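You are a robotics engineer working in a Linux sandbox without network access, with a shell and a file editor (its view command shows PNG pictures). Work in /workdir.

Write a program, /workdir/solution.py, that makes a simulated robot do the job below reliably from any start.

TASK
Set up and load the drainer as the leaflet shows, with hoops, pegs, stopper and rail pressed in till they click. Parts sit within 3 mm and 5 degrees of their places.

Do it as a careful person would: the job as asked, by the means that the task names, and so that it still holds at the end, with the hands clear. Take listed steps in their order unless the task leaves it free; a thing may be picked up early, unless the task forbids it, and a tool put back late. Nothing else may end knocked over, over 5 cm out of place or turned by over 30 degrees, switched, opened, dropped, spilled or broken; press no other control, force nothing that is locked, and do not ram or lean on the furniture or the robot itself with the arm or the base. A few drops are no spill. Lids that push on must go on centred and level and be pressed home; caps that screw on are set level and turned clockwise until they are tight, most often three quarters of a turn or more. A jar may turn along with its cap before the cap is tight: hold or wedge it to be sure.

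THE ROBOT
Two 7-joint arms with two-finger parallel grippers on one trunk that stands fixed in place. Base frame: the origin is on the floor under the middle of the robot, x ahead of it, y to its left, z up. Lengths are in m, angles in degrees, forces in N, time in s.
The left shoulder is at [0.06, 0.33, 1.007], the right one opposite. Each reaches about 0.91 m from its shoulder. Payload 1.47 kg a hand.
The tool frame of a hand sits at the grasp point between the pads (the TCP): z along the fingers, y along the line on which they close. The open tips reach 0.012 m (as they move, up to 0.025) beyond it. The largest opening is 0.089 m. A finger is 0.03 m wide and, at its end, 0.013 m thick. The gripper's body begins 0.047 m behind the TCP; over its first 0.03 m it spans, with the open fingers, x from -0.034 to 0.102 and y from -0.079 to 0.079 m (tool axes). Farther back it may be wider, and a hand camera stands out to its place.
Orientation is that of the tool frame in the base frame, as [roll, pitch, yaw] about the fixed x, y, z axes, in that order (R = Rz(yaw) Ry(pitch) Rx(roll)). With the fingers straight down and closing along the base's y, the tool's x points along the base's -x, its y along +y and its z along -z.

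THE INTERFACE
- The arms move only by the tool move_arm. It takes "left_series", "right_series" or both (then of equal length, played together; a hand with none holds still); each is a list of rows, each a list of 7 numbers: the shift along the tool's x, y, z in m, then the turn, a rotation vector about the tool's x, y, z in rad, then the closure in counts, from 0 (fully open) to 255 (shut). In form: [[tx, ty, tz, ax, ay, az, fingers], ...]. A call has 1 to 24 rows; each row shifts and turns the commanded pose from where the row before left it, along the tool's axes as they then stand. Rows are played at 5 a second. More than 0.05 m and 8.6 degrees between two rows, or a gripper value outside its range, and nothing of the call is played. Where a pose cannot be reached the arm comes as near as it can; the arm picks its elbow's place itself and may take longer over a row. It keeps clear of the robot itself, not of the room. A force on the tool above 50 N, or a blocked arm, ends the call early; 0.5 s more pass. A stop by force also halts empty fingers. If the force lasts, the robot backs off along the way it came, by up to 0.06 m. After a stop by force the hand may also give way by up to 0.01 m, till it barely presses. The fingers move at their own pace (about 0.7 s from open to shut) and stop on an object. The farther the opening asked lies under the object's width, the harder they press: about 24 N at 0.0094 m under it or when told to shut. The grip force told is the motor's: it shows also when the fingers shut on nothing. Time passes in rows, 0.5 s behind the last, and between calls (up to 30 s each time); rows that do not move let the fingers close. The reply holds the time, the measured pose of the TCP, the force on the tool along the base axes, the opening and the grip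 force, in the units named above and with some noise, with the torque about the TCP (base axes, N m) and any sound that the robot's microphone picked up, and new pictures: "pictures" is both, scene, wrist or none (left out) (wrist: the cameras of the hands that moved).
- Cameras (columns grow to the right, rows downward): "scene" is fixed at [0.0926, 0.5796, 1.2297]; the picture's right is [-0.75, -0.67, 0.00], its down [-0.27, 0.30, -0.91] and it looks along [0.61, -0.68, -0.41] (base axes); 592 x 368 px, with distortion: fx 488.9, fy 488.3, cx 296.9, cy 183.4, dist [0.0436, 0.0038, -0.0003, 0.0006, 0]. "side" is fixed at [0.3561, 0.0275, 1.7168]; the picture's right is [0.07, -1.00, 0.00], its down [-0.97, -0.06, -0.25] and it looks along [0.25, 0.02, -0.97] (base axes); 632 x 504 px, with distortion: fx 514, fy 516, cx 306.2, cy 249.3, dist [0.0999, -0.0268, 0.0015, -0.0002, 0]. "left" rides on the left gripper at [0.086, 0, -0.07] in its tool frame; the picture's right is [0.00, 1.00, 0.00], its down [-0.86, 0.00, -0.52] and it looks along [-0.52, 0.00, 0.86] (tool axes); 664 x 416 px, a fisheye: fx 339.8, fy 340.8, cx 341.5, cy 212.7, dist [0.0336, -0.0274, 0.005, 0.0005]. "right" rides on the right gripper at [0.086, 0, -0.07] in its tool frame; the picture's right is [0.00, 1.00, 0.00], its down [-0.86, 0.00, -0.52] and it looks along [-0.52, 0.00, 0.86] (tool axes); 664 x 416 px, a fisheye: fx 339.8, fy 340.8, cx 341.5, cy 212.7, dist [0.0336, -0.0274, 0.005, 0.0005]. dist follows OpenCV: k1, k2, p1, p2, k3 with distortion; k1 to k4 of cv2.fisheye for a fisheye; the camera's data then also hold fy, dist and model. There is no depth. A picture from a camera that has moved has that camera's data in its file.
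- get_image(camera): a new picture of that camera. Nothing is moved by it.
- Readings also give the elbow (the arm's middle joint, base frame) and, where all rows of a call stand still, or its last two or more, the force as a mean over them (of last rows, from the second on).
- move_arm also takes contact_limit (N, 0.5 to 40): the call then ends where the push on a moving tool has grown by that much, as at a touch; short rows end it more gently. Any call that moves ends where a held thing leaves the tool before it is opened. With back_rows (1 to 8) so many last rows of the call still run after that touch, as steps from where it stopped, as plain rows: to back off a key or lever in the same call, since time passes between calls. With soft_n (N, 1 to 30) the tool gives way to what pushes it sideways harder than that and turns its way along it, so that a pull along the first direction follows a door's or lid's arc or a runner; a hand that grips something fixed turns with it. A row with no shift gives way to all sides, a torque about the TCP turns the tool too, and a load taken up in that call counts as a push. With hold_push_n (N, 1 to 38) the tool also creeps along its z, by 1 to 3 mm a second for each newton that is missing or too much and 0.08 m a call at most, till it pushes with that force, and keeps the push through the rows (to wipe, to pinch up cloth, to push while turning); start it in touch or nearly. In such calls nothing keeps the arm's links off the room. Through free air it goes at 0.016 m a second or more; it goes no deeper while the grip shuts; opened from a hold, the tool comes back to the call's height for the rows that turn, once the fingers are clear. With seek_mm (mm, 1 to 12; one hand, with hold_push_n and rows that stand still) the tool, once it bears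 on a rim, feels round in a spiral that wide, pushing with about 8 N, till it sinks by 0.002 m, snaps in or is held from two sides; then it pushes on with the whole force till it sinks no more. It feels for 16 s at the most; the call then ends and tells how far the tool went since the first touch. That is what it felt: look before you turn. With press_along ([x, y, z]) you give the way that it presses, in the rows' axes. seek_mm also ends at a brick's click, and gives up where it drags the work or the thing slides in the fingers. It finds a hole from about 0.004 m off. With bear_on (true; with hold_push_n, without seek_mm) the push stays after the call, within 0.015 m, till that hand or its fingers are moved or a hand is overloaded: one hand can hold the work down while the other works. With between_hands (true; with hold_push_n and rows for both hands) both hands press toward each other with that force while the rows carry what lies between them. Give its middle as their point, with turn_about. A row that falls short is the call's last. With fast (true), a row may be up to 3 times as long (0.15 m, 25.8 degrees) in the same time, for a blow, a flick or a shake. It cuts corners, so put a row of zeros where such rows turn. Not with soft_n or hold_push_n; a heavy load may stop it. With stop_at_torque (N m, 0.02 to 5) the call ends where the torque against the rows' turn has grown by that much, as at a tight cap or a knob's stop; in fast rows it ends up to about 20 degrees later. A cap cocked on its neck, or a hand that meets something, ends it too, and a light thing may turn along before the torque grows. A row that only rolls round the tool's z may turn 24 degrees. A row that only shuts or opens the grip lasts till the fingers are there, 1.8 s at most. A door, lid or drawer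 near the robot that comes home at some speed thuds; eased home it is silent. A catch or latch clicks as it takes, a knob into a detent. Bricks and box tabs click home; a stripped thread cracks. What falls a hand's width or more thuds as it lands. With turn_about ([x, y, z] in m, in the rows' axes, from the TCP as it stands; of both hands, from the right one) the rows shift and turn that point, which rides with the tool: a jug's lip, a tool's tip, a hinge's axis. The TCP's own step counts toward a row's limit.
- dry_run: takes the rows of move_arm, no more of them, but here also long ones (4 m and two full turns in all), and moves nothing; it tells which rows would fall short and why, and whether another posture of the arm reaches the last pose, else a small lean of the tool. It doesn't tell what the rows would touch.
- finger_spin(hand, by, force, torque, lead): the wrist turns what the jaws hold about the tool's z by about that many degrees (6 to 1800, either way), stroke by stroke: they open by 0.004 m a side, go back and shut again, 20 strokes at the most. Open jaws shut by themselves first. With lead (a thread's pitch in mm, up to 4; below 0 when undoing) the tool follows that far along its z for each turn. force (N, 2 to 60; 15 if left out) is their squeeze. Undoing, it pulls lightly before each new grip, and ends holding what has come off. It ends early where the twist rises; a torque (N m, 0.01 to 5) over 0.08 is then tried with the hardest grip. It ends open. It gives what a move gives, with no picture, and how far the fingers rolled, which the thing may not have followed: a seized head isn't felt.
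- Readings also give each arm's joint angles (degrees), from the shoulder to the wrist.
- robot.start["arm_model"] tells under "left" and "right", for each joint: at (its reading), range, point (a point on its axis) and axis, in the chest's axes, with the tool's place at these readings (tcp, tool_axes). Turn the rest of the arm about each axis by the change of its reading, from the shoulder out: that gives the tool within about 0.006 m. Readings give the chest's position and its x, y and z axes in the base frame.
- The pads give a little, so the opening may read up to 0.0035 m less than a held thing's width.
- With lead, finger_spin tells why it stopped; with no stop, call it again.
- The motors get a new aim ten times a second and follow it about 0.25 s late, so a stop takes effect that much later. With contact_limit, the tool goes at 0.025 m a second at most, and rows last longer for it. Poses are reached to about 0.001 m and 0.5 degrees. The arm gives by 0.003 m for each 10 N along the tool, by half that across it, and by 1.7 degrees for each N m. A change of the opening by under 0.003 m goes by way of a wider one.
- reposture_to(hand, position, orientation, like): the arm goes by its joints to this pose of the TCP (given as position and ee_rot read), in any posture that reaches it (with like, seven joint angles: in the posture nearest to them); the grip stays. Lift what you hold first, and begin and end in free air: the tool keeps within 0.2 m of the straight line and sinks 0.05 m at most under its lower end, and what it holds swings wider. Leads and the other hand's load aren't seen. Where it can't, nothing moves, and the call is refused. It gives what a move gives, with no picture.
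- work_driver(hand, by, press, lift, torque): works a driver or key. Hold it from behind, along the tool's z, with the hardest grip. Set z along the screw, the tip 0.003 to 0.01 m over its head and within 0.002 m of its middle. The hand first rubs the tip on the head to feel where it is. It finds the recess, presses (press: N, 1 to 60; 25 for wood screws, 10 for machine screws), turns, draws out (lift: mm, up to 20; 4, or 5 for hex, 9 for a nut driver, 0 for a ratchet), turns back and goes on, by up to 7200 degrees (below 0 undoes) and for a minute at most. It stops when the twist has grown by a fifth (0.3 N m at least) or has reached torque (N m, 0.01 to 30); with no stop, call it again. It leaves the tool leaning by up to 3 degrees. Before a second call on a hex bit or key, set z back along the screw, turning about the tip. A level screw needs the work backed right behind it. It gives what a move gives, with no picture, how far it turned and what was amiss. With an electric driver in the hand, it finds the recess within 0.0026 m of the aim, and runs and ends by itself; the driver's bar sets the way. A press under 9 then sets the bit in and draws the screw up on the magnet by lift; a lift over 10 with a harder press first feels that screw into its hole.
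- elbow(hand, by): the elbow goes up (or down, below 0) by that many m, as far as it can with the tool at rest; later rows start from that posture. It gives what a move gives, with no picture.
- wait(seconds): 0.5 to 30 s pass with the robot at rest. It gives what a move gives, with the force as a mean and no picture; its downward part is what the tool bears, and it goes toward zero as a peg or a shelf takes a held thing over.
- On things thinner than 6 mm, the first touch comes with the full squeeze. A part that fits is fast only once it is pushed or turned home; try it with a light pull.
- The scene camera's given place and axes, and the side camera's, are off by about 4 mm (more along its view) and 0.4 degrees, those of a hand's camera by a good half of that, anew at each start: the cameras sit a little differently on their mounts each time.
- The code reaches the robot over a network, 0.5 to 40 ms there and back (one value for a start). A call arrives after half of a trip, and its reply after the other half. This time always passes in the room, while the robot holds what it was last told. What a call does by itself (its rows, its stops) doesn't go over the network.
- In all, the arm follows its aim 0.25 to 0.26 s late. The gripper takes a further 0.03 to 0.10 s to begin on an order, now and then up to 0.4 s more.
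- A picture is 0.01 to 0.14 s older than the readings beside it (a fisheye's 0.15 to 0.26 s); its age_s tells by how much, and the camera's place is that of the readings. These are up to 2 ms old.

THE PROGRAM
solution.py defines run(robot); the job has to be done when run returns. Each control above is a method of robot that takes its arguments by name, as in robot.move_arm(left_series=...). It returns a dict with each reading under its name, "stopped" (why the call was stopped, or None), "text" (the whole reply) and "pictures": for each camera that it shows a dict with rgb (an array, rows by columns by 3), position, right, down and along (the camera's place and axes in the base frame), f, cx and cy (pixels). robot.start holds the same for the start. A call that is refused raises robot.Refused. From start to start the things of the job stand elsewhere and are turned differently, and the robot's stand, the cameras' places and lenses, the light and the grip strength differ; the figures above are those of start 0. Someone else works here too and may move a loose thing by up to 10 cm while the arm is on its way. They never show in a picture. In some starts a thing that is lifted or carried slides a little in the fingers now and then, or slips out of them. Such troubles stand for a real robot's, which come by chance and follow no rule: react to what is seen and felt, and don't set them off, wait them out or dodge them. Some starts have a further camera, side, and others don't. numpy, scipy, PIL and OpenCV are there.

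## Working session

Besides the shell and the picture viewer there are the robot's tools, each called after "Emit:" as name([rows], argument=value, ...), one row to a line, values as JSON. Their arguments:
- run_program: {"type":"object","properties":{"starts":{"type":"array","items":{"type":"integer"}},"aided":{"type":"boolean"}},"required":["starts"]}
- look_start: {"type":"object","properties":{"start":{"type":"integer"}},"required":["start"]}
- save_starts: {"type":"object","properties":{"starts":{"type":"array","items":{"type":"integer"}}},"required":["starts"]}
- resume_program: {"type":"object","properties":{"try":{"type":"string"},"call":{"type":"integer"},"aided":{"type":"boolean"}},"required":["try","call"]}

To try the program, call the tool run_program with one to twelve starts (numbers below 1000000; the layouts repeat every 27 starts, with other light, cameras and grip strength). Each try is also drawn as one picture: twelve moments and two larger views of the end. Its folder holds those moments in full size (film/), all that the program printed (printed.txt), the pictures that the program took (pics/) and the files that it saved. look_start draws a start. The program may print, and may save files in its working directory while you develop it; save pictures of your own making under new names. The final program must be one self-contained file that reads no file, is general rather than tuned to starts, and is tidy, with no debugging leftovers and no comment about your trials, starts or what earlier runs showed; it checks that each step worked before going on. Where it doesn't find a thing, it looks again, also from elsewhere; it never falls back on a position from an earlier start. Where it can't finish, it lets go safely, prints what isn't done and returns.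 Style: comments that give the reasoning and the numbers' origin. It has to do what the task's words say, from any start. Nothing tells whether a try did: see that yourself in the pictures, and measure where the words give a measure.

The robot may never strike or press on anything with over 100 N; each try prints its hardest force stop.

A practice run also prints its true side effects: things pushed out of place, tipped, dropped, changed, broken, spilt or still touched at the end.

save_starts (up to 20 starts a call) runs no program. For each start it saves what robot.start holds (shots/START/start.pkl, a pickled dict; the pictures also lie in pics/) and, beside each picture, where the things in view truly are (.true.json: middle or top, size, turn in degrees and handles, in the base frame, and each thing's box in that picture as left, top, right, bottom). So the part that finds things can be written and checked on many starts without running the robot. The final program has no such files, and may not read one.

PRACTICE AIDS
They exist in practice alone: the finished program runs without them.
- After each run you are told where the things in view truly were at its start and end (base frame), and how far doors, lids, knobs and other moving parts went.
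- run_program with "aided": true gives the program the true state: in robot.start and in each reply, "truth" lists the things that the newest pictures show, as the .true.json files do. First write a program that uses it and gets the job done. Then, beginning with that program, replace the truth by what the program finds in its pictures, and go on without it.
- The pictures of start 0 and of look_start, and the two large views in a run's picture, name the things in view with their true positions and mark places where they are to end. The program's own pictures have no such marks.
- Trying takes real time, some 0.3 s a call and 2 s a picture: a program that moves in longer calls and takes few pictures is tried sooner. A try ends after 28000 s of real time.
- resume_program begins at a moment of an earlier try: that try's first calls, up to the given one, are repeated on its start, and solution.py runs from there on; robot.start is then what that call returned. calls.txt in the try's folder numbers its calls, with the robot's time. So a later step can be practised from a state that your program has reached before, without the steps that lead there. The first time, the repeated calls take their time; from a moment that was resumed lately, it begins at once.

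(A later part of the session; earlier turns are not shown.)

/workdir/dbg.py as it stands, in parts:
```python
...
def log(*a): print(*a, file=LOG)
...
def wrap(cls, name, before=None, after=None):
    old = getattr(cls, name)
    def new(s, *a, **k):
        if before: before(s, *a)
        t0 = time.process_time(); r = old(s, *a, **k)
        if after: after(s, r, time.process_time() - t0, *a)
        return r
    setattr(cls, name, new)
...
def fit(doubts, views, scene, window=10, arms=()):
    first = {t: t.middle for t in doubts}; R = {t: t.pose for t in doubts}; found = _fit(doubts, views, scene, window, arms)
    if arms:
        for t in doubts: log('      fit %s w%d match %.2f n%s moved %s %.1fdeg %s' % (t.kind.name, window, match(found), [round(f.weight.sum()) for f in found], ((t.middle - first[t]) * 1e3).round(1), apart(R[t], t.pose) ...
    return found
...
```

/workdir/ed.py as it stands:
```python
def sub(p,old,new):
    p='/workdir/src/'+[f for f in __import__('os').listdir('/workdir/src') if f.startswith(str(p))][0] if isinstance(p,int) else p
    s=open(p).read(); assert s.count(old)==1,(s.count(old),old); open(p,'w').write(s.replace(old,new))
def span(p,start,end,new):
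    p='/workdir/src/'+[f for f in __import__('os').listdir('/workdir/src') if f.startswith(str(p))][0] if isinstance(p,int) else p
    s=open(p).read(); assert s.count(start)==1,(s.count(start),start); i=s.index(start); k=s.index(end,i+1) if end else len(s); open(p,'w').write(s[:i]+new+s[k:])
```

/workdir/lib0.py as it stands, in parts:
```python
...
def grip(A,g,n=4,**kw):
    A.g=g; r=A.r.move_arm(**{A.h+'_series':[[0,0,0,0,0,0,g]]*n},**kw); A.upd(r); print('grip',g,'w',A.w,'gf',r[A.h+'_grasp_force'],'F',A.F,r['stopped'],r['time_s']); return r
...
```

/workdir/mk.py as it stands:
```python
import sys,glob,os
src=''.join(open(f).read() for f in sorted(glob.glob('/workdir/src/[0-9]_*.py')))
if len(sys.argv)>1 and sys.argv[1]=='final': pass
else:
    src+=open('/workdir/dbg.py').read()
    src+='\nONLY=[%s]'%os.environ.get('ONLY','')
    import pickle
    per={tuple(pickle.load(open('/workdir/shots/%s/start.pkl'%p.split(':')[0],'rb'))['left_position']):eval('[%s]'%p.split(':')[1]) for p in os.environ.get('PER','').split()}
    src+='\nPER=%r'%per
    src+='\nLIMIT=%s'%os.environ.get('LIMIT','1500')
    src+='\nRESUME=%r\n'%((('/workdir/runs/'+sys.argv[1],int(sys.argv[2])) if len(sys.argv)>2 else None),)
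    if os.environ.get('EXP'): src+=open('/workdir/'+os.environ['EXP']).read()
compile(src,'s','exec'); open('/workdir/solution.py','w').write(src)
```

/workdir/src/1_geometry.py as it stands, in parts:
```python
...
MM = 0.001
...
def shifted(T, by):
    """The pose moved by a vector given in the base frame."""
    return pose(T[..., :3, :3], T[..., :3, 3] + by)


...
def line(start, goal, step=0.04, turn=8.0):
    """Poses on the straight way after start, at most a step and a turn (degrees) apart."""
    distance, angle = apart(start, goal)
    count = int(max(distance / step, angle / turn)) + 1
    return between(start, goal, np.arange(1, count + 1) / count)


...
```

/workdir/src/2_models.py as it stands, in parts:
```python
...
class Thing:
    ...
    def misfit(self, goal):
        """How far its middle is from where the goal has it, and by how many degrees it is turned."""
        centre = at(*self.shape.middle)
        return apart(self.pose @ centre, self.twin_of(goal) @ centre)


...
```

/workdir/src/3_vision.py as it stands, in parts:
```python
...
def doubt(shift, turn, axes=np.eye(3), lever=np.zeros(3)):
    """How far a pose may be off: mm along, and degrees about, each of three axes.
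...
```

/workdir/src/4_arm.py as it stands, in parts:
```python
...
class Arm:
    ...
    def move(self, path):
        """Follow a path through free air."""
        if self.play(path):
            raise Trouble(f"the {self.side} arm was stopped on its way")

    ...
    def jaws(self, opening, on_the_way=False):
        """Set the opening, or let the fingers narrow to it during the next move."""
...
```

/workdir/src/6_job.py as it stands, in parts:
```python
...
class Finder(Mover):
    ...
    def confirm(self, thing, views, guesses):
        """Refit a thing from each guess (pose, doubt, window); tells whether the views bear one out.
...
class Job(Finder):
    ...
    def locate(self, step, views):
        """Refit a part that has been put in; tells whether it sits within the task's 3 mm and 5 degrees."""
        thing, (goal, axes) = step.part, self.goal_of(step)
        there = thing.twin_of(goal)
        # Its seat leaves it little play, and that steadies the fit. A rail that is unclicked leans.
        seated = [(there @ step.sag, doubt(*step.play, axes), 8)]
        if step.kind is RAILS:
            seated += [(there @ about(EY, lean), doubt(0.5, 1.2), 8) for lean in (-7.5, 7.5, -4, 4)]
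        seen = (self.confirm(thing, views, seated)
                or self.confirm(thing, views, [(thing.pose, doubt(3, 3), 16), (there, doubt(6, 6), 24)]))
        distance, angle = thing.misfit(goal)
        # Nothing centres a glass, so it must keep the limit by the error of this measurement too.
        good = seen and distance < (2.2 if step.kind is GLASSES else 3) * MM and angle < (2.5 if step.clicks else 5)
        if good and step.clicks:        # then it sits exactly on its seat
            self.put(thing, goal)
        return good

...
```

```bash
cd /workdir; python3 t68.py 054; cat t68.py; grep -n -E "== step|suspects|tales|heard|>>" runs/054_start101/log.txt | cut -c1-200 | sed -n 22,120p; grep -n -E "heard|>>" runs/054_start103/log.txt | cut -c1-200 | grep -v snap
```

```text
054_start100 7  hoo:S hoo:S hoo:S peg:S peg:S sto:S rai:S []
054_start101 7  hoo:S hoo:S hoo:S peg:S peg:S sto:S rai:S rai:PS div:P rai:SPSPS []
054_start102 7  hoo:S hoo:S hoo:S peg:S peg:S sto:S rai:S []
054_start103 7  hoo:S hoo:S hoo:S peg:S peg:S sto:S rai:S []
054_start105 7  hoo:S hoo:S hoo:S peg:S peg:S sto:S rai:S []
054_start106 7  hoo:S hoo:S hoo:S peg:S peg:S sto:S rai:S cup:P rai:S []
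054_start107 7  hoo:S hoo:S hoo:S peg:S peg:S sto:S rai:S []
054_start86 7  hoo:S hoo:S hoo:S peg:S peg:S sto:S rai:S []
import glob,re,sys
for d in sorted(glob.glob('runs/%s*_start*'%(sys.argv[1] if len(sys.argv)>1 else '0[34]'))):
    try: L=open(d+'/log.txt').read().splitlines()
    except: continue
    seq=[]; kinds=set(); other=[]
    for l in L:
        if l.startswith('== step'): k=l.split()[3]; seq.append(' '+k[:3]+':')
        if l.startswith('  #') and 'heard' in l:
            h=l.split('heard',1)[1]; seq.append(''.join(s[0].upper() for s in re.findall('snap|pop',h)))
            if re.sub('snap|pop|[:,; ]','',h): other.append(h[1:40].strip())
    s=''.join(seq); print(d[5:],s.count('S')-s.count('P'),re.sub(r' \w\w\w:(?= |$)','',s)[:170],other[:3])
214:   suspects {'r0': 5.8, 'h0': 4.8, 'h1': 4.4, 'h2': 3.5, 'p0': 4.0, 'p1': 0.0, 's0': 5.1}
215:   tales [('h0 h1 h2 p0 p1', 0.0), ('h1 h2 p0 p1 r0', 7.7), ('h0 h1 h2 p0 s0', 8.1), ('h0 h1 h2 p1 s0', 8.2)] 12
223:== step 5 stopper call 139 t318
234:   tales [('h0 h1 h2 p0 p1', 0.0), ('h1 h2 p0 p1 r0', 7.7), ('h0 h1 h2 p1 r0', 8.8), ('h0 h1 h2 p0 r0', 8.8)] 11
251:  #159 t360 r n12 c13 p[648.7 -80.7 797.2]  F[-1  1  0] w17.6 TOUCH5 heard: snap
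252:   suspects {'r0': 4.9, 'h0': 5.9, 'h1': 4.7, 'h2': 4.1, 'p0': 5.1, 'p1': 4.0, 's0': 0.0}
253:   tales [('h0 h1 h2 p0 p1 s0', 0.0), ('h1 h2 p0 p1 r0 s0', 7.7), ('h0 h1 h2 p0 p1 r0', 7.9), ('h0 h1 h2 p1 r0 s0', 8.8)] 12
261:== step 6 rail call 162 t364
272:   tales [('h0 h1 h2 p0 p1 s0', 0.0), ('h1 h2 p0 p1 s0', 10.2), ('h0 h1 h2 p0 p1', 10.4), ('h0 h1 h2 p0 s0', 10.6)] 7
287:  #180 t393 r n12 c13 p[ 714.4 -122.1  878.9]  F[-2 -1  0] w4.8 TOUCH7 heard: snap
288:   suspects {'r0': 0.0, 'p0': 5.1, 'p1': 5.2, 's0': 4.3}
289:   tales [('h0 h1 h2 p0 p1 r0 s0', 0.0), ('h1 h2 p0 p1 r0 s0', 10.2), ('h0 h1 h2 p0 p1 r0', 10.4), ('h0 h1 h2 p0 r0 s0', 10.6)] 7
297:== step 7 cup call 183 t396
322:   tales [('h0 h1 h2 p0 p1 s0', 0.0), ('h0 h1 h2 p0 p1 r0 s0', 1.5), ('h1 h2 p0 p1 s0', 10.2), ('h0 h1 h2 p0 p1', 10.4)] 10
323:>> cup: the rail does not sit in its place
324:== step 6 rail call 197 t423
336:== step 6 rail call 206 t441
356:  #223 t470 r n2  p[ 660.9 -122.4  892.3] e[-0.5  0.1 -1.3] a[ 0.2 -0.2 -0. ] F[1 0 0] w4.9  heard: pop
357:   suspects {'r0': 0.0}
358:   tales [('h0 h1 h2 p0 p1 s0', 0.0), ('h0 h1 h2 p0 p1', 5.6), ('h0 h1 h2 p0 s0', 5.7), ('h0 h1 h2 p1 s0', 5.7)] 13
364:  #228 t476 r n12 c13 p[ 660.9 -122.4  893.1]  F[-1 -1  1] w4.8 TOUCH5 heard: snap
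365:   suspects {'r0': 0.0}
366:   tales [('h0 h1 h2 p0 p1 r0 s0', 0.0), ('h0 h1 h2 p0 p1 r0', 5.6), ('h0 h1 h2 p0 r0 s0', 5.7), ('h0 h1 h2 p1 r0 s0', 5.7)] 7
383:== step 7 cup call 239 t505
419:== step 8 divider call 260 t536
453:  #283 t585 r n1 c2 p[693.2 -91.3 959.6] e[-0.4  1.1 -0.3] a[-0.1 -0.2  0.1] F[-1  0  0] w28.3  heard: pop
454:   suspects {'r0': 0.0, 'h0': 6.2, 'h1': 6.2, 'h2': 6.2, 'p0': 4.4, 'p1': 4.4, 's0': 4.0}
455:   tales [('h0 h1 h2 p0 p1 s0', 0.0), ('h0 h1 h2 p0 p1 r0', 4.0), ('h0 h1 h2 p1 r0 s0', 4.4), ('h0 h1 h2 p0 r0 s0', 4.4)] 25
459:>> divider: the divider has unclicked a part
460:== step 6 rail call 285 t587
473:== step 6 rail call 295 t607
482:  #303 t620 r n12 c13 p[ 664.5 -122.4  896.5]  F[0 0 1] w4.7 TOUCH7 heard: snap
483:   suspects {'r0': 0.0, 'h2': 6.3, 'p0': 4.4, 'p1': 4.4, 's0': 4.0}
484:   tales [('h0 h1 h2 p0 p1 r0 s0', 0.0), ('h0 h1 h2 p0 p1 r0', 5.6), ('h0 h1 h2 p0 r0 s0', 5.7), ('h0 h1 h2 p1 r0 s0', 5.7)] 7
486:  #304 t621 r n2  p[ 664.5 -122.4  896.6] e[0.  0.  0.1] a[0. 0. 0.] F[0 0 0] w12.3  heard: pop
487:   suspects {'r0': 0.0, 'h2': 6.3, 'p0': 4.4, 'p1': 4.4, 's0': 4.0}
488:   tales [('h0 h1 h2 p0 p1 s0', 0.0), ('h0 h1 h2 p0 p1 r0', 4.0), ('h0 h1 h2 p1 r0 s0', 4.4), ('h0 h1 h2 p0 r0 s0', 4.4)] 22
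492:  #308 t626 r n12 c13 p[ 665.  -122.2  896.3]  F[ 0 -1  1] w4.8 TOUCH5 heard: snap
493:   suspects {'r0': 0.0, 'h2': 6.3, 'p0': 4.4, 'p1': 4.4, 's0': 4.0}
494:   tales [('h0 h1 h2 p0 p1 r0 s0', 0.0), ('h0 h1 h2 p0 p1 r0', 5.6), ('h0 h1 h2 p0 r0 s0', 5.7), ('h0 h1 h2 p1 r0 s0', 5.7)] 7
496:  #309 t627 r n2  p[ 664.9 -122.2  896.4] e[-0.1  0.   0.1] a[0. 0. 0.] F[0 0 0] w12.2  heard: pop
497:   suspects {'r0': 0.0, 'h2': 6.3, 'p0': 4.4, 'p1': 4.4, 's0': 4.0}
498:   tales [('h0 h1 h2 p0 p1 s0', 0.0), ('h0 h1 h2 p0 p1 r0', 4.0), ('h0 h1 h2 p1 r0 s0', 4.4), ('h0 h1 h2 p0 r0 s0', 4.4)] 22
502:  #313 t632 r n12 c13 p[ 665.6 -122.5  896.1]  F[3 0 0] w4.8 TOUCH6 heard: snap
503:   suspects {'r0': 0.0, 'h2': 6.3, 'p0': 4.4, 'p1': 4.4, 's0': 4.0}
504:   tales [('h0 h1 h2 p0 p1 r0 s0', 0.0), ('h0 h1 h2 p0 p1 r0', 5.6), ('h0 h1 h2 p0 r0 s0', 5.7), ('h0 h1 h2 p1 r0 s0', 5.7)] 7
522:== step 8 divider call 323 t656
570:== step 9 saucer call 351 t711
605:== step 10 saucer call 376 t743
643:== step 11 glass call 404 t779
679:== step 12 glass call 428 t836
741:>> The drainer is set up and loaded.
238:>> stopper: the stopper has left the right hand
499:>> glass: the glass has left the right hand
606:>> The drainer is set up and loaded.
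```

View /workdir/runs/054_start103/film.png

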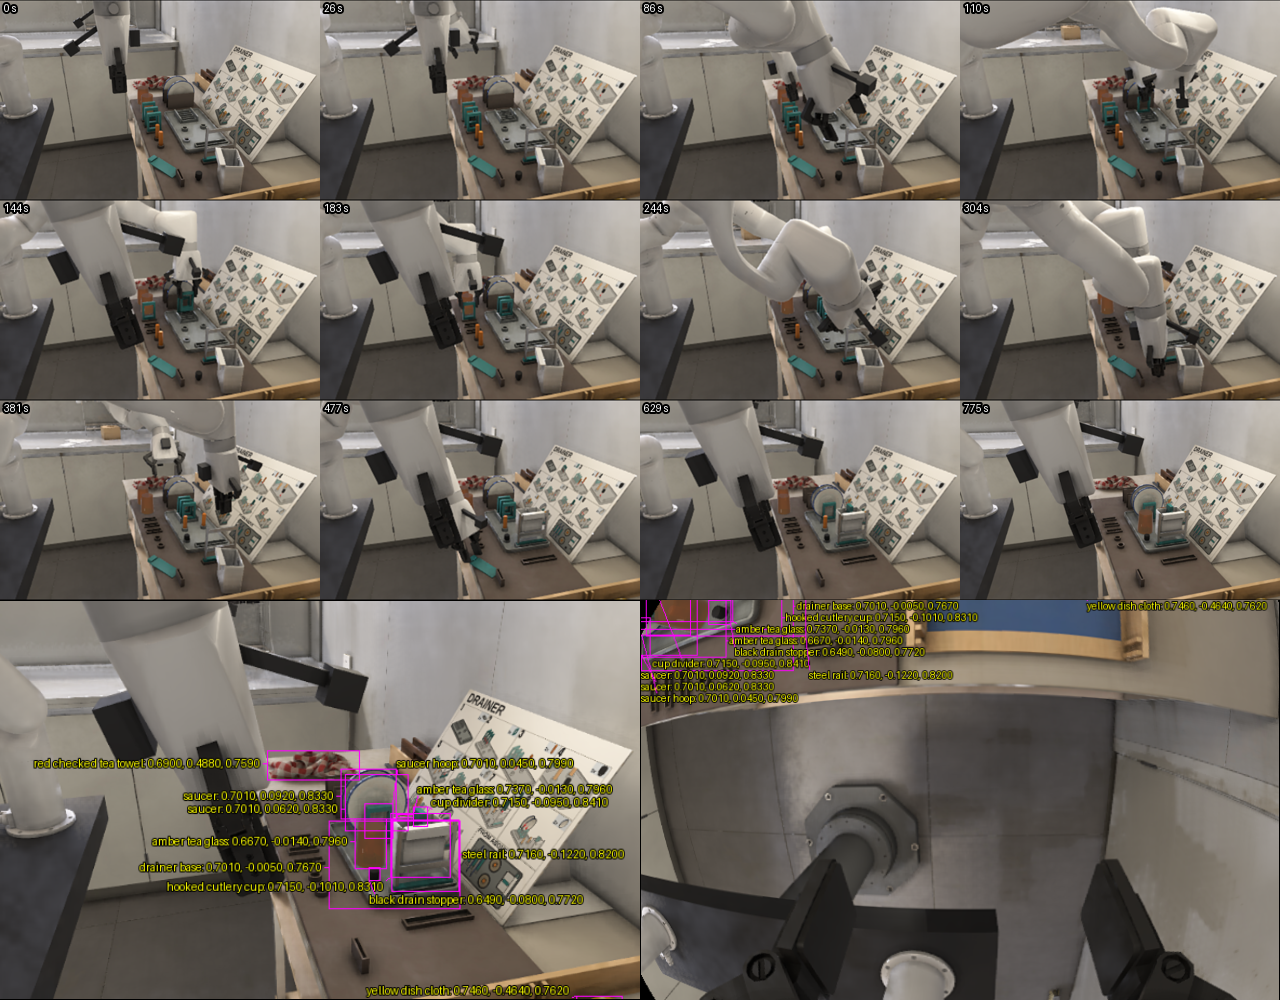

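```bash
cd /workdir && sed -n 297,383p runs/054_start101/log.txt | grep -v "^  #.* c3.0 " | cut -c1-210
```

```text
== step 7 cup call 183 t396
   fetch cup right cost 0.4 w57+12 z[ 0.16 -0.07 -0.98] x[ 0.89 -0.41  0.18]
  #184 t400 r n9  p[ 771.7 -291.   908. ] e[ 1.2 -0.  -0.2] a[0.  0.7 0. ] F[0 1 1] w12.1  
  #185 t401 r n2  p[ 771.6 -291.   908.1] e[ 1.1 -0.  -0.1] a[0.  0.7 0. ] F[-1 -1  0] w68.8  
  #186 t402 r n1  p[ 771.6 -291.   908.1] e[ 1.1 -0.  -0.1] a[0.  0.7 0. ] F[0 0 0] w68.8  
      fit cup match 0.85 tint 0.27 n[54] moved [-0.6 -0.1  0.1] 0.5deg err[-0.4 -0.4 -1.3] tilt 0.3/0 cpu 0.1
  #190 t408 r n2  p[ 774.3 -292.4  838.8] e[0.1 0.6 0.1] a[-0.1  0.4  0. ] F[ 0 -1  2] w56.9  
  #191 t409 r n3  p[ 774.3 -292.9  851. ] e[0.1 0.  0.4] a[-0.1  0.4  0. ] F[ 0  0 -1] w56.9  
  #192 t414 r n18  p[715.9 -88.1 911.9] e[1.5 0.5 0.1] a[-0.1  0.6  0.2] F[ 0  0 -1] w56.9  
   watch [-0.2   0.17  0.08] cpu 0.4
  #193 t415 l n1  p[561.2 -17.8 925. ] e[-0.2  1.3 -0.1] a[ 0.4 -0.2  0.3] F[0 0 1] w20.7  
      fit cup match 0.75 tint 0.37 n[28, 56] moved [0.3 0.  0.6] 0.2deg err[-0.   0.3 -0.8] tilt 0.5/0 cpu 1.1
      fit base match 0.75 tint 0.54 n[88, 120] moved [-0.  -0.2  0. ] 0.0deg err[ 0.7 -0.4  0.8] tilt 0.0/0 cpu 0.3
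      fit rail match 0.67 tint 0.85 n[32, 18] moved [-0.6  3.6  0.2] 4.3deg err[-0.2  3.4  1. ] tilt 2.7/0 cpu 0.4
   locate rail False 3.6 mm 4.3 deg
  #194 t418 l n2  p[561.2 -17.8 925. ] e[-0.2  1.3 -0.1] a[ 0.4 -0.2  0.3] F[0 0 0] w88.9  
  #195 t421 l n10  p[552.1 -50.3 877.4] e[-0.2  1.9  0.3] a[ 0.2 -0.3  0.3] F[0 0 0] w88.9  
  #196 t422 l n1  p[552.1 -50.3 877.6] e[-0.2  1.9  0.5] a[ 0.2 -0.3  0.3] F[0 0 0] w88.9  
  #197 t423 l n1  p[552.1 -50.3 877.5] e[-0.2  1.9  0.4] a[ 0.2 -0.3  0.3] F[ 0  0 -1] w88.9  
      fit rail match 0.65 tint 0.80 n[32, 19, 41, 41] moved [-0.4  3.3  0.1] 4.7deg err[-0.1  3.1  0.9] tilt 3.0/0 cpu 1.1
   locate rail False 3.4 mm 4.7 deg
      fit rail match 0.65 tint 0.80 n[32, 19, 41, 41] moved [ 0.2 -0.   0. ] 0.2deg err[0.1 3.1 0.9] tilt 3.1/0 cpu 0.4
   tales [('h0 h1 h2 p0 p1 s0', 0.0), ('h0 h1 h2 p0 p1 r0 s0', 1.5), ('h1 h2 p0 p1 s0', 10.2), ('h0 h1 h2 p0 p1', 10.4)] 10
>> cup: the rail does not sit in its place
== step 6 rail call 197 t423
  #198 t429 r n17  p[ 674.4 -264.8  864.6] e[0.1 0.9 0.3] a[-0.4  0.4  0.1] F[0 0 0] w56.9  
  #199 t432 l n10  p[ 523.7 -161.5  904.3] e[-0.1  1.1 -0.9] a[ 0.4 -0.1  0.6] F[0 0 0] w88.9  
   watch [-0.2   0.2   0.11] cpu 0.4
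  #200 t433 l n1  p[ 523.8 -161.3  904.3] e[ 0.   1.3 -0.9] a[ 0.4 -0.1  0.6] F[0 0 0] w88.9  
      fit cup match 0.75 tint 0.39 n[31, 56] moved [ 0.2 -0.   0.1] 0.0deg err[ 0.9 -0.2  0.1] tilt 0.6/1 cpu 1.0
  #201 t434 r n1  p[ 674.1 -264.9  864.3] e[-0.3  0.8  0.1] a[-0.4  0.5  0.1] F[ 0  0 -1] w56.9  
  #204 t438 r n11 c2.5 p[ 674.7 -266.1  839. ]  F[1 1 0] w56.9 TOUCH7 
  #205 t440 r n2  p[ 674.7 -266.1  838.9] e[ 0.   0.  -0.1] a[0. 0. 0.] F[0 0 0] w63.7  
  #206 t441 r n5  p[ 669.4 -266.1  908.2] e[-1.1  0.  -0.4] a[0. 0. 0.] F[0 0 0] w63.7  
== step 6 rail call 206 t441
  #207 t447 l n24  p[458.8 184.7 991.4] e[-3.2  0.4  0.5] a[ 0.4 -0.2  0.5] F[0 1 0] w88.9  
  #208 t451 l n17  p[ 413.7  419.5 1052.4] e[-6.3 -0.5  2.4] a[ 0.3 -0.1  0.4] F[0 1 1] w88.9  
  #209 t453 r n8  p[ 661.9 -121.6  963.4] e[ 0.6  0.9 -0.2] a[-0.  -0.2 -0.2] F[ 1 -1  0] w63.7  
  #210 t454 r n2  p[ 661.9 -121.7  963.4] e[ 0.6  0.8 -0.2] a[-0.  -0.2 -0.2] F[0 0 0] w49.9  
  #211 t454 r n1  p[ 661.9 -121.7  963.4] e[ 0.6  0.8 -0.2] a[-0.  -0.2 -0.2] F[0 0 0] w49.9  
      fit base match 0.90 tint 0.75 n[125] moved [0.2 0.  0. ] 0.0deg err[ 0.9 -0.3  0.8] tilt 0.0/0 cpu 0.2
  #213 t460 r n2  p[ 661.8 -122.2  893.8] e[0.4 0.3 0.2] a[-0.  -0.1 -0.2] F[0 0 0] w4.6  
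  #214 t461 r n12 c13 p[ 661.8 -122.2  893.7]  F[ 0  0 -1] w4.6 TOUCH5 
   press False
  #215 t462 r n2  p[ 661.8 -122.2  893.8] e[0.  0.  0.1] a[0. 0. 0.] F[0 0 0] w10.8  
  #218 t465 r n2  p[ 661.1 -122.3  893. ] e[-0.3  0.2 -0.6] a[-0.1  0.1  0.1] F[0 0 0] w4.8  
  #219 t466 r n12 c13 p[ 661.1 -122.3  893. ]  F[1 0 0] w4.8 TOUCH5 
   press False
  #220 t468 r n2  p[ 661.2 -122.2  893. ] e[0.1 0.1 0. ] a[0. 0. 0.] F[0 0 0] w11.7  
  #223 t470 r n2  p[ 660.9 -122.4  892.3] e[-0.5  0.1 -1.3] a[ 0.2 -0.2 -0. ] F[1 0 0] w4.9  heard: pop
   suspects {'r0': 0.0}
   tales [('h0 h1 h2 p0 p1 s0', 0.0), ('h0 h1 h2 p0 p1', 5.6), ('h0 h1 h2 p0 s0', 5.7), ('h0 h1 h2 p1 s0', 5.7)] 13
  #224 t472 r n12 c13 p[ 661.1 -121.6  892.2]  F[ 0 -1  2] w4.9 TOUCH6 
   press False
  #225 t473 r n2  p[ 660.5 -122.1  892.2] e[-0.6 -0.5  0. ] a[-0.   0.7  0. ] F[ 0 -1  1] w12.1  
  #227 t475 r n2  p[ 661.1 -123.1  893.1] e[-0.3 -0.6 -0.5] a[ 0.1  0.7 -0. ] F[ 0 -1  1] w4.8  
  #228 t476 r n12 c13 p[ 660.9 -122.4  893.1]  F[-1 -1  1] w4.8 TOUCH5 heard: snap
   suspects {'r0': 0.0}
   tales [('h0 h1 h2 p0 p1 r0 s0', 0.0), ('h0 h1 h2 p0 p1 r0', 5.6), ('h0 h1 h2 p0 r0 s0', 5.7), ('h0 h1 h2 p1 r0 s0', 5.7)] 7
   press True
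  #229 t477 r n2  p[ 660.9 -123.8  893.1] e[ 0.  -1.4  0. ] a[0. 0. 0.] F[-1  0  0] w12.2  
  #230 t479 r n5  p[ 661.1 -124.8  963.2] e[-0.  -1.   0.1] a[ 0.  -0.1  0. ] F[0 0 0] w12.2  
== review
  #231 t481 r n2  p[ 660.8 -125.2  962.8] e[-0.3 -1.4 -0.3] a[ 0.  -0.1  0. ] F[0 0 0] w88.9  
  #232 t485 r n11  p[683.6  16.  923.1] e[-0.6 -1.5 -0.8] a[-0.  -0.2  0.2] F[0 0 0] w88.9  
  #233 t485 r n1  p[683.5  15.9 923.1] e[-0.7 -1.6 -0.8] a[-0.  -0.2  0.2] F[0 0 0] w88.9  
  #234 t491 r n18  p[ 420.2 -421.6 1050.4] e[ 0.2 -1.6  0.4] a[-0.1 -0.3  0.1] F[1 0 0] w88.9  
  #235 t495 l n19  p[629.3 -73.6 881.9] e[-0.4  1.8 -1.2] a[-0.   0.1  0.2] F[1 0 0] w88.9  
  #236 t496 l n1  p[629.2 -73.7 881.7] e[-0.5  1.7 -1.4] a[-0.   0.1  0.2] F[-1  0 -1] w88.9  
  #237 t503 l n24  p[574.2  -5.2 906. ] e[-0.   0.6 -0.5] a[-0.2  0.  -0.2] F[1 0 1] w88.9  
  #238 t504 l n2  p[574.1  -5.9 845.1] e[-0.1 -0.1 -1.4] a[-0.2  0.  -0.1] F[0 1 1] w88.9  
  #239 t505 l n1  p[574.1  -6.  845.6] e[-0.1 -0.2 -0.9] a[-0.2  0.  -0.1] F[0 0 0] w88.9  
      fit base match 0.77 tint 0.73 n[172, 131, 108] moved [ 0.1 -0.1  0. ] 0.1deg err[ 0.9 -0.4  0.8] tilt 0.0/0 cpu 0.8
      fit rail match 0.79 tint 0.00 n[54, 63, 53] moved [ 0.1 -0.2 -1.2] 0.1deg err[ 0.6 -0.4 -0.5] tilt 0.0/0 cpu 0.7
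   locate rail True 0.0 mm 0.0 deg
== step 7 cup call 239 t505
```

```bash
cd /workdir && cat rep.py dev.py | cut -c1-220; grep -c "locate rail True" runs/0[345]*/log.txt | awk -F: '{s+=$2} END {print s}'; grep -B1 "locate rail False" runs/0[345]*/log.txt | grep "fit rail" | cut -c1-170
```

```text
from dev import *
np.set_printoptions(precision=2,suppress=True,linewidth=220)
KINDS = {k.name: k for k in (TRAY, PARTS_BOARD, SURROUNDINGS, HOOPS, PEGS, STOPPERS, RAILS, CUPS, DIVIDERS, SAUCERS, GLASSES)}
_d=open('/workdir/dbg.py').read(); exec(_d[_d.index('def restore'):_d.index('def wrap')])
class R0:
    class Refused(Exception): pass
def load(run,n,job=None):
    run=glob.glob('/workdir/runs/'+run+'*')[0] if not os.path.isdir('/workdir/runs/'+run) else '/workdir/runs/'+run
    if job is None:
        r=R0(); r.start=pickle.load(open(run+'/start.pkl','rb')); job=Job(r)
    f=run+'/look%03d.pkl'%n
    if not os.path.exists(f):
        restore(job,pickle.load(open(run+'/state%03d.pkl'%n,'rb'))); return job,[],None
    d=pickle.load(open(f,'rb')); restore(job,d['state'])
    V=[]
    for side,png in d['views']:
        rgb=cv2.imdecode(png,1); v=View(rgb,job.arms[side=='right'],job.hands()); v.rgb=rgb; V.append(v)
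    return job,V,d['truth']
def looks(run): return sorted(int(f.split('look')[-1][:-4]) for f in glob.glob('/workdir/runs/'+run+'/look*.pkl'))
def overlay(view,found,k=2,gain=1.0,crop=None):
    im=cv2.resize(np.clip(view.rgb*gain,0,255).astype(np.uint8),None,fx=k,fy=k,interpolation=cv2.INTER_CUBIC)
    for t in found:
        if t.view is not view: continue
        for p,a in zip(t.pixels,t.agreement()):
            q=np.round((p+0.5)*k-0.5).astype(int); cv2.circle(im,tuple(q),1 if k>=2 else 0,(0,255,0) if a>0.5 else (255,0,255),-1)
    if crop is not None:
        c=np.clip(view.project(crop[0]).astype(int),crop[1],(664-crop[1],416-crop[1])); im=im[(c[1]-crop[1])*k:(c[1]+crop[1])*k,(c[0]-crop[1])*k:(c[0]+crop[1])*k]
    return im
def truly(thing,truth):
    T=[t for t in true_things(truth or []) if t.kind is thing.kind]
    return min(T,key=lambda t:np.linalg.norm(t.middle-thing.middle)) if T else None
if __name__=='__main__':
    ims=[]
    for a in sys.argv[2:]:
        j,V,tr=load(sys.argv[1],int(a))
        F=traces([t for t in j.things if t is not j.board],V,j.things)
        ims+=[overlay(v,F,1 if len(sys.argv)>4 else 2) for v in V]
    save('a.png',tile(ims,3 if len(sys.argv)>4 else 2))
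def views_of(run,ns,last=None):
    job,_,_=load(run,last or ns[-1]); mounts=[a.mount for a in job.arms]; V=[]
    for n in ns:
        _,v,tr=load(run,n,job); V+=v
    load(run,last or ns[-1],job)
    return job,V
def survey_of(run):
    L=looks(run); job,V=views_of(run,L[:8],L[8]); return job,V
import sys,glob,pickle,time,types,os
import numpy as np, cv2
def build(extra=''):
    src=''.join(open(f).read() for f in sorted(glob.glob('/workdir/src/[0-9]_*.py')))
    return src+extra
exec(compile(build(),'sol','exec'))
def save(name,rgb): cv2.imwrite('/workdir/v/'+name,np.ascontiguousarray(np.clip(rgb,0,255).astype(np.uint8)[...,::-1]))
class FArm:
    def __init__(s,n): s.name=n; s.mount=np.eye(4)
class FThing:
    def __init__(s,name,shape,pose_): s.name,s.shape,s.pose=name,shape,pose_
    @property
    def middle(s): return apply(s.pose,s.shape.middle)
SH={'drainer base':BASE,'brown parts board':BOARD,'saucer hoop':HOOP,'orange peg':PEG,'black drain stopper':STOPPER,'steel rail':RAIL,'hooked cutlery cup':CUP,'cup divider':DIVIDER,'saucer':SAUCER,'amber tea glass':GLASS
KD={n:[k for k in (TRAY,PARTS_BOARD,HOOPS,PEGS,STOPPERS,RAILS,CUPS,DIVIDERS,SAUCERS,GLASSES) if k.shape is sh][0] for n,sh in SH.items()}
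def true_pose(t):
    sh=SH[t['name']]; tilt=t.get('tilt',0); T=about(EZ,t['yaw'])
    if t['name']=='cup divider': T=T@about(EX,tilt)
    elif t['name']=='saucer': T=T@about(EY,tilt)
    T=shifted(T,np.array(t['centre'])-apply(T,sh.middle))
    return T
def true_things(tr):
    out=[]
    for t in tr:
        if t['name'] in SH and not any(o.name==t['name'] and np.linalg.norm(o.c-t['centre'])<0.01 for o in out):
            o=Thing(KD[t['name']],true_pose(t)); o.name=t['name']; o.c=np.array(t['centre']); o.t=t; out.append(o)
    return out
def load_survey(f):
    d=pickle.load(open(f,'rb')); arms={h:FArm(h) for h in('left','right')}
    V=[]
    for i,v in enumerate(d['views']):
        a=arms[v['hand']]; a.pose=pose(v['R'],v['p']); c=v['pic']
        if i<2: a.mount=inverse(a.pose)@pose(spin(spin_of(np.column_stack([c[k] for k in('right','down','along')]))),c['position'])
        V.append(View(c,a,[(hand_shape(round(v['w']*1000)),a.pose)]))
    return d,arms,V
def overlay(view,found,k=2,gain=1.0):
    im=cv2.resize(np.clip(view.lens['rgb']*gain,0,255).astype(np.uint8),None,fx=k,fy=k,interpolation=cv2.INTER_CUBIC)
    for t in found:
        if t.view is not view: continue
        for p,a in zip(t.pixels,t.agreement()):
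            q=np.round((p+0.5)*k-0.5).astype(int); cv2.circle(im,tuple(q),0 if k<4 else 1,(0,255,0) if a>0.5 else (255,0,255),-1)
    return im
def tile(ims,cols):
    h=max(i.shape[0] for i in ims); w=max(i.shape[1] for i in ims); rows=-(-len(ims)//cols); out=np.zeros((rows*h,cols*w,3),np.uint8)
    for n,i in enumerate(ims): out[n//cols*h:n//cols*h+i.shape[0],n%cols*w:n%cols*w+i.shape[1]]=i
    return out

def edge_stats(data,shape,round_=False):
    """data: list of traces of that shape. Displacement of each edge line, in the part's frame (mm)."""
    from collections import defaultdict
    G=defaultdict(list)
    for t in data:
        k=np.argmax(t.strength*np.exp(-0.5*(t.offsets/1.5)**2),1); i=np.arange(len(k)); o=t.offsets[i,k]; w=(t.strength*np.exp(-0.5*(t.offsets/2.0)**2))[i,k]
        sl=t.slope@t.thing.pose[:3,:3]*MM
        for c,oo,ww,s_,tw in zip(t.chosen,o,w,sl,t.weight):
            p=shape.points[c]*1000; a=shape.along[c]
            if round_:
                r=np.hypot(*p[:2]); key=('side',round(p[2]/20)*20) if shape.smooth[c] else ('r%.1f'%r if 0 else 'r%d'%round(r),'z%.1f'%p[2]); J=[s_[:2]@p[:2]/r,s_[2]]
            else:
                ax=np.argmax(np.abs(a))
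                if abs(a[ax])<0.999: continue
                oth=[j for j in range(3) if j!=ax]; key=tuple('%s%.1f'%('xyz'[j],p[j]) for j in oth); J=s_[oth]
            G[key].append((*J,oo,ww,tw))
    for key in sorted(G,key=str):
        A=np.array(G[key]); w=A[:,3]*A[:,4]
        if A[:,4].sum()<15: continue
        H=(A[:,:2].T*w)@A[:,:2]+np.eye(2)*0.02*w.sum(); x=np.linalg.solve(H,(A[:,:2].T*w)@A[:,2])
        print('   ',key,'n %d seen %.2f'%(A[:,4].sum(),w.sum()/A[:,4].sum()),x.round(2),'sd',np.sqrt(np.diag(np.linalg.inv(H))*w.sum()).round(1))
308
runs/036_start12/log.txt-      fit rail match 0.74 tint 0.68 n[7, 41] moved [ 0.6 -2.9  0.9] 1.5deg err[ 0.2 -3.5  1.5] tilt 1.5/0 cpu 0.5
runs/036_start19/log.txt-      fit rail match 0.73 tint 0.52 n[64, 13] moved [-0.7  7.3 -0.6] 7.6deg err[-0.2 -0.1 -0.7] tilt 7.6/8 cpu 0.7
runs/036_start22/log.txt-      fit rail match 0.59 tint 0.81 n[27, 20, 27] moved [ 1.3 -3.3 -0.8] 2.9deg err[ 0.1 -2.7 -0.5] tilt 2.4/0 cpu 0.7
runs/036_start22/log.txt-      fit rail match 0.68 tint 0.33 n[64, 7] moved [ 0.7  8.5 -1.2] 9.1deg err[-0.5  2.1 -1.9] tilt 9.1/8 cpu 0.5
runs/036_start9/log.txt-      fit rail match 0.72 tint 0.65 n[67, 12] moved [0.8 4.7 0.2] 6.4deg err[-0.6 -1.5 -0.3] tilt 6.4/8 cpu 0.9
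runs/036_start9/log.txt-      fit rail match 0.61 tint 0.84 n[12, 64] moved [ 0.9  8.7 -1.1] 9.7deg err[-0.1  2.4 -1.5] tilt 9.7/8 cpu 0.7
runs/039_start54/log.txt-      fit rail match 0.72 tint 0.38 n[62, 56] moved [-0.5  2.1 -0.4] 2.7deg err[-0.3  2.3  0.1] tilt 2.7/0 cpu 0.6
runs/039_start64/log.txt-      fit rail match 0.68 tint 0.40 n[67, 50] moved [ 0.9  3.8 -0.2] 3.8deg err[1.2 4.1 1.3] tilt 3.8/0 cpu 0.6
runs/040_start1/log.txt-      fit rail match 0.68 tint 0.63 n[67, 47] moved [-1.1  4.6  0.2] 0.4deg err[-0.8  4.5  1.2] tilt 0.3/0 cpu 0.7
runs/041_start58/log.txt-      fit rail match 0.73 tint 0.47 n[69, 46] moved [-0.4  1.9 -0.4] 3.0deg err[-0.6  2.1  0.3] tilt 3.0/0 cpu 0.7
runs/041_start58/log.txt-      fit rail match 0.70 tint 0.60 n[69, 46, 59, 69] moved [-0.2  1.7 -0.7] 3.0deg err[-0.4  1.9  0. ] tilt 3.0/0 cpu 1.5
runs/046_start77/log.txt-      fit rail match 0.75 tint 0.71 n[20, 14] moved [-0.3  8.1 -0.4] 6.7deg err[-0.2  7.8  0.9] tilt 6.6/0 cpu 0.5
runs/051_start90/log.txt-      fit rail match 0.76 tint 0.44 n[64, 44] moved [-0.2  2.3 -0.7] 2.9deg err[ 0.2  1.9 -0.3] tilt 2.9/0 cpu 0.7
runs/053_start38/log.txt-      fit rail match 0.67 tint 0.78 n[55, 15] moved [-1.1  3.1 -0.7] 3.2deg err[-0.9  3.   0.4] tilt 2.8/0 cpu 0.5
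runs/053_start86/log.txt-      fit rail match 0.73 tint 0.40 n[68, 44] moved [-0.8  2.6 -0.1] 2.5deg err[-0.4  2.5  0.6] tilt 2.5/0 cpu 0.6
runs/053_start99/log.txt-      fit rail match 0.72 tint 0.46 n[66, 44] moved [-1.3  4.4  0.1] 2.9deg err[-1.1  4.2  0.6] tilt 2.9/0 cpu 0.7
runs/053_start99/log.txt-      fit rail match 0.70 tint 0.72 n[20, 21] moved [-0.2  3.3  0.4] 1.2deg err[0.  3.3 1. ] tilt 1.1/0 cpu 0.9
runs/054_start101/log.txt-      fit rail match 0.67 tint 0.85 n[32, 18] moved [-0.6  3.6  0.2] 4.3deg err[-0.2  3.4  1. ] tilt 2.7/0 cpu 0.4
runs/054_start101/log.txt-      fit rail match 0.65 tint 0.80 n[32, 19, 41, 41] moved [-0.4  3.3  0.1] 4.7deg err[-0.1  3.1  0.9] tilt 3.0/0 cpu 1.1
runs/054_start107/log.txt-      fit rail match 0.65 tint 0.44 n[65, 45] moved [-1.   6.5  1. ] 4.6deg err[-1.1  6.6  1.7] tilt 4.6/0 cpu 0.5
```

```bash
cd /workdir && sed -n 226,262p runs/054_start103/log.txt | grep -v "^  #.* c3.0 " | cut -c1-190; sed -n 490,520p runs/054_start103/log.txt | grep -v "^  #.* c3.0 " | cut -c1-190; grep -h -B1 "has left" runs/0[345]*/log.txt | grep -v "^--" | cut -c1-150
```

```text
== step 5 stopper call 140 t288
   fetch stopper right cost 1.0 w18+12 z[ 0.15 -0.09 -0.99] x[ 0.85 -0.49  0.17]
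  #141 t296 r n19  p[ 613.9 -247.6  859. ] e[-0.6 -0.8 -1.9] a[-0.3 -0.   0.1] F[0 0 2] w29.6  
  #142 t296 r n1  p[ 613.8 -247.5  859.3] e[-0.7 -0.7 -1.6] a[-0.3 -0.   0.2] F[0 0 0] w29.6  
      fit stopper match 0.90 tint 0.44 n[6] moved [-0.5 -0.3  0. ] 0.1deg err[-0.2 -0.1 -0.6] tilt 0.0/0 cpu 0.1
  #146 t302 r n2  p[ 617.4 -249.8  790.5] e[-0.3 -0.5 -0.8] a[-0.3  0.   0.1] F[ 1 -1 -1] w17.4  
  #147 t304 r n3  p[ 616.9 -250.3  803. ] e[-0.8 -1.  -0.2] a[-0.3  0.   0.1] F[ 0 -1  0] w17.4  
  #148 t308 l n17  p[ 421.   419.  1053.1] e[ 1.  -1.   3.1] a[0.2 0.3 0. ] F[ 0 -1  0] w20.7  
  #149 t310 r n17  p[ 623.5 -203.1  928.9]  F[0 2 0] w0.0 stopped in row 9 (right hand): the held thing left the tool; the commanded pose is now the measured one 
>> stopper: the stopper has left the right hand
  #150 t311 r n2  p[ 624.3 -206.9  978.7] e[ 0.7 -3.8 -0.2] a[-0.   0.  -0.4] F[ 0  0 -1] w0.0  
  #151 t312 l n2  p[ 421.5  419.1 1052.8] e[ 1.5 -0.9  2.8] a[0.2 0.3 0. ] F[0 0 0] w89.1  
  #152 t314 r n2  p[ 624.5 -206.9  979. ] e[ 0.9 -3.8  0.1] a[-0.1 -0.1 -0.4] F[0 0 0] w88.7  
  #153 t316 r n1  p[ 624.5 -206.9  979. ] e[ 0.9 -3.8  0.1] a[-0.1 -0.1 -0.3] F[ 0  0 -1] w88.7  
  #154 t322 r n19  p[ 575.3 -100.2  855.5] e[ 1.5 -2.6  0.1] a[-0.1  0.  -0.4] F[0 0 0] w88.7  
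  #155 t322 r n1  p[ 575.4 -100.3  855.7] e[ 1.6 -2.7  0.3] a[-0.1 -0.1 -0.3] F[0 0 0] w88.7  
  #156 t328 r n19  p[ 521.3 -156.   855.5] e[ 1.4 -3.1 -0.8] a[-0.3 -0.1 -0.3] F[0 0 1] w88.7  
  #157 t329 r n1  p[ 521.3 -155.9  855.4] e[ 1.4 -3.  -0.9] a[-0.2 -0.2 -0.3] F[ 0 -1  0] w88.7  
   admit stopper [0.58 0.58 0.57 0.44 0.44] [ 621.8 -252.5  763.5] err[ 0.8 -0.5 -0.5] tilt 0.0/0
== step 5 stopper call 157 t329
   fetch stopper right cost 1.0 w18+12 z[ 0.15 -0.09 -0.98] x[ 0.86 -0.49  0.17]
  #158 t342 r n24  p[ 587.2 -224.4  914.9] e[ 0.4 -3.7 -0.5] a[ 0.1 -0.2 -0.3] F[0 0 0] w29.9  
  #159 t345 r n12  p[ 616.8 -251.7  860.6] e[ 1.9 -3.1 -0.4] a[-0.  -0.  -0.3] F[0 0 0] w29.9  
  #160 t346 r n1  p[ 616.7 -251.8  860.9] e[ 1.8 -3.2 -0.1] a[ 0.  -0.2 -0.2] F[0 1 0] w29.9  
      fit stopper match 0.90 tint 0.41 n[6] moved [-0.3  0.1  0. ] 0.1deg err[ 0.4 -0.4 -0.5] tilt 0.0/0 cpu 0.1
  #167 t354 r n2  p[ 618.1 -250.3  792.4] e[-0.1  0.3  1. ] a[ 0.  -0.1 -0.3] F[0 0 0] w17.0  
  #168 t355 r n3  p[ 617.7 -251.5  803.1] e[-0.5 -0.9 -0.2] a[ 0.  -0.1 -0.3] F[-1  0  0] w17.0  
  #169 t359 r n17  p[647.1 -79.4 826.1] e[1.5 0.8 0.7] a[-0.2 -0.1 -0.3] F[0 0 1] w17.0  
  #312 t602 r n23  p[567.6 170.2 902.8] e[1.2 0.1 0.1] a[-0.   0.2 -0.2] F[1 0 0] w61.2  
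  #313 t602 r n1  p[567.5 170.3 902. ] e[ 1.1  0.2 -0.7] a[-0.   0.2 -0.2] F[ 0  0 -1] w61.2  
      fit glass match 0.90 tint 0.94 n[12] moved [ 0.8  0.5 -0.2] 0.2deg err[ 0.4  0.6 -0.4] tilt 0.5/180 cpu 0.1
  #317 t609 r n2  p[570.  179.  834.5] e[ 0.4 -0.2  0.4] a[-0.   0.1 -0.1] F[0 0 0] w48.8  
  #318 t611 r n3  p[570.  179.8 846.3] e[0.4 0.6 0.2] a[ 0.   0.3 -0. ] F[ 0 -1  0] w45.1  
  #319 t614 r n20  p[597.8 146.3 994.6]  F[-1  0  0] w0.2 stopped in row 10 (right hand): the held thing left the tool; the commanded pose is now the measured one 
>> glass: the glass has left the right hand
  #320 t614 r n2  p[ 598.9  145.1 1044.9] e[ 1.1 -1.2  0.3] a[ 0.   0.1 -0.2] F[-1  0  0] w0.2  
  #321 t616 l n2  p[ 420.1  421.9 1049.5] e[ 0.1  1.9 -0.5] a[ 0.1  0.1 -0.3] F[0 0 0] w88.8  
  #322 t618 r n2  p[ 599.1  145.3 1046.1] e[ 1.3 -1.   1.5] a[ 0.   0.1 -0.1] F[-1  0  0] w88.3  
  #323 t621 r n8  p[586.9 162.  921.9] e[ 0.8 -0.2  0.6] a[ 0.1  0.4 -0.1] F[-1  0 -1] w88.3  
  #324 t622 r n1  p[587.1 161.9 922.3] e[ 1.  -0.3  1. ] a[ 0.2  0.4 -0.2] F[0 0 0] w88.3  
  #325 t629 r n20  p[ 418.8 -421.6 1048.2] e[-1.2 -1.6 -1.8] a[ 0.3  0.1 -0.1] F[0 1 0] w88.3  
  #326 t632 l n13  p[561.5 131.1 911.2] e[-1.9 -0.2 -2. ] a[ 0.1  0.  -0.2] F[0 1 0] w88.8  
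  #327 t632 l n1  p[561.6 131.3 911.2] e[-1.8 -0.  -2. ] a[ 0.1  0.  -0.2] F[0 0 0] w88.8  
  #328 t636 l n11  p[612.4 154.  917.5] e[-1.3  1.  -1.7] a[ 0.   0.  -0.1] F[0 0 0] w88.8  
  #329 t637 l n1  p[612.3 153.9 917.5] e[-1.4  0.9 -1.7] a[ 0.   0.  -0.2] F[0 0 0] w88.8  
   admit glass [0.71 0.71 0.   0.   0.  ] [556.9 184.7 786.9] err[-0.1 -0.3 -1.1] tilt 0.3/180
== step 11 glass call 329 t637
   plan glass 1.9 cpu 4
   plan glass 1.4 cpu 4
   fetch glass right cost 1.4 w49+12 z[ 0.    0.34 -0.94] x[-0.    0.94  0.34]
  #330 t650 l n13  p[ 419.8  421.6 1048.8] e[-0.2  1.6 -1.2] a[ 0.2  0.  -0.4] F[0 0 0] w88.8  
  #331 t655 r n20  p[555.6 169.1 903.2] e[-1.  -1.   1.2] a[0.1 0.3 0. ] F[0 0 0] w60.3  
  #332 t656 r n1  p[555.6 168.8 902.9] e[-1.  -1.3  0.9] a[-0.   0.3 -0.1] F[0 0 0] w60.3  
      fit glass match 0.91 tint 0.91 n[12] moved [ 0.2  0.  -0.1] 0.1deg err[ 0.1 -0.3 -1.2] tilt 0.2/180 cpu 0.1
  #212 t438 r n24  p[ 691.1 -386.2  993.2]  F[0 0 0] w0.0 stopped in row 10 (right hand): the held thing left the tool; the commanded pose is now the 
>> cup: the cup has left the right hand
  #112 t271 r n18  p[575.3 -95.8 991.6]  F[0 0 0] w0.0 stopped in row 7 (right hand): the held thing left the tool; the commanded pose is now the meas
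>> cup: the cup has left the right hand
  #334 t591 r n24  p[ 646.  -155.7  970.8] e[-1.  -1.5  1. ] a[0.4 0.  0.2] F[0 0 0] w0.1  
>> divider: the divider has left the right hand
  #353 t632 r n24  p[ 638.6 -170.   969.7]  F[ 0 -1 -1] w0.0 stopped in row 22 (right hand): the held thing left the tool; the commanded pose is now t
>> divider: the divider has left the right hand
  #220 t501 r n8  p[ 651.2 -315.1  804.8]  F[ 0 -1 -1] w0.1 stopped in row 8 (right hand): the held thing left the tool; the commanded pose is now the
>> divider: the divider has left the right hand
  #149 t310 r n17  p[ 623.5 -203.1  928.9]  F[0 2 0] w0.0 stopped in row 9 (right hand): the held thing left the tool; the commanded pose is now the m
>> stopper: the stopper has left the right hand
  #319 t614 r n20  p[597.8 146.3 994.6]  F[-1  0  0] w0.2 stopped in row 10 (right hand): the held thing left the tool; the commanded pose is now the 
>> glass: the glass has left the right hand
```

```bash
cd /workdir && cat > e3.py <<'E'
from ed import *
span(6, "        # Its seat leaves it little play", "        distance, angle = thing.misfit(goal)", '''        # Its seat leaves it little play, and that steadies the fit.
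        seen = (self.confirm(thing, views, [(there @ step.sag, doubt(*step.play, axes), 8)])
                or self.confirm(thing, views, [(thing.pose, doubt(3, 3), 16), (there, doubt(6, 6), 24)]))
''')
E
python3 e3.py; ls x*.py | tr '\n' ' '; cat > x90.py <<'E'

# drop every first-lifted part of the listed kinds from a low height
DROPS = os.environ.get('X') or 'hoop peg rail'
_dropped = collections.Counter()
_rng = np.random.default_rng(int(abs(time.time())) % 1000)
def _drop(job, r, dt, thing, grip):
    name = thing.kind.name
    if name in DROPS and _dropped[name] < 1:
        _dropped[name] += 1
        arm = grip.arm
        h = _rng.uniform(5, 35); d = _rng.normal(0, 2, 2)
        log('   DROP', name, h, d)
        arm.move(line(arm.aim, shifted(arm.aim, np.r_[d, h] * MM), 0.01))
        arm.load = None; arm.jaws(arm.width + 0.012); arm.load = thing
        arm.jaws(0)
wrap(Job, 'fetch', after=_drop)
E
sed -i "s/os.environ.get('X') or 'hoop peg rail'/'hoop peg rail'/" x90.py; ONLY=0,1,3,4,6 EXP=x90.py LIMIT=1200 python3 mk.py
```

```text
x1.py x10.py x11.py x12.py x13.py x2.py x3.py x4.py x5.py x6.py x7.py x8.py x9.py 
```

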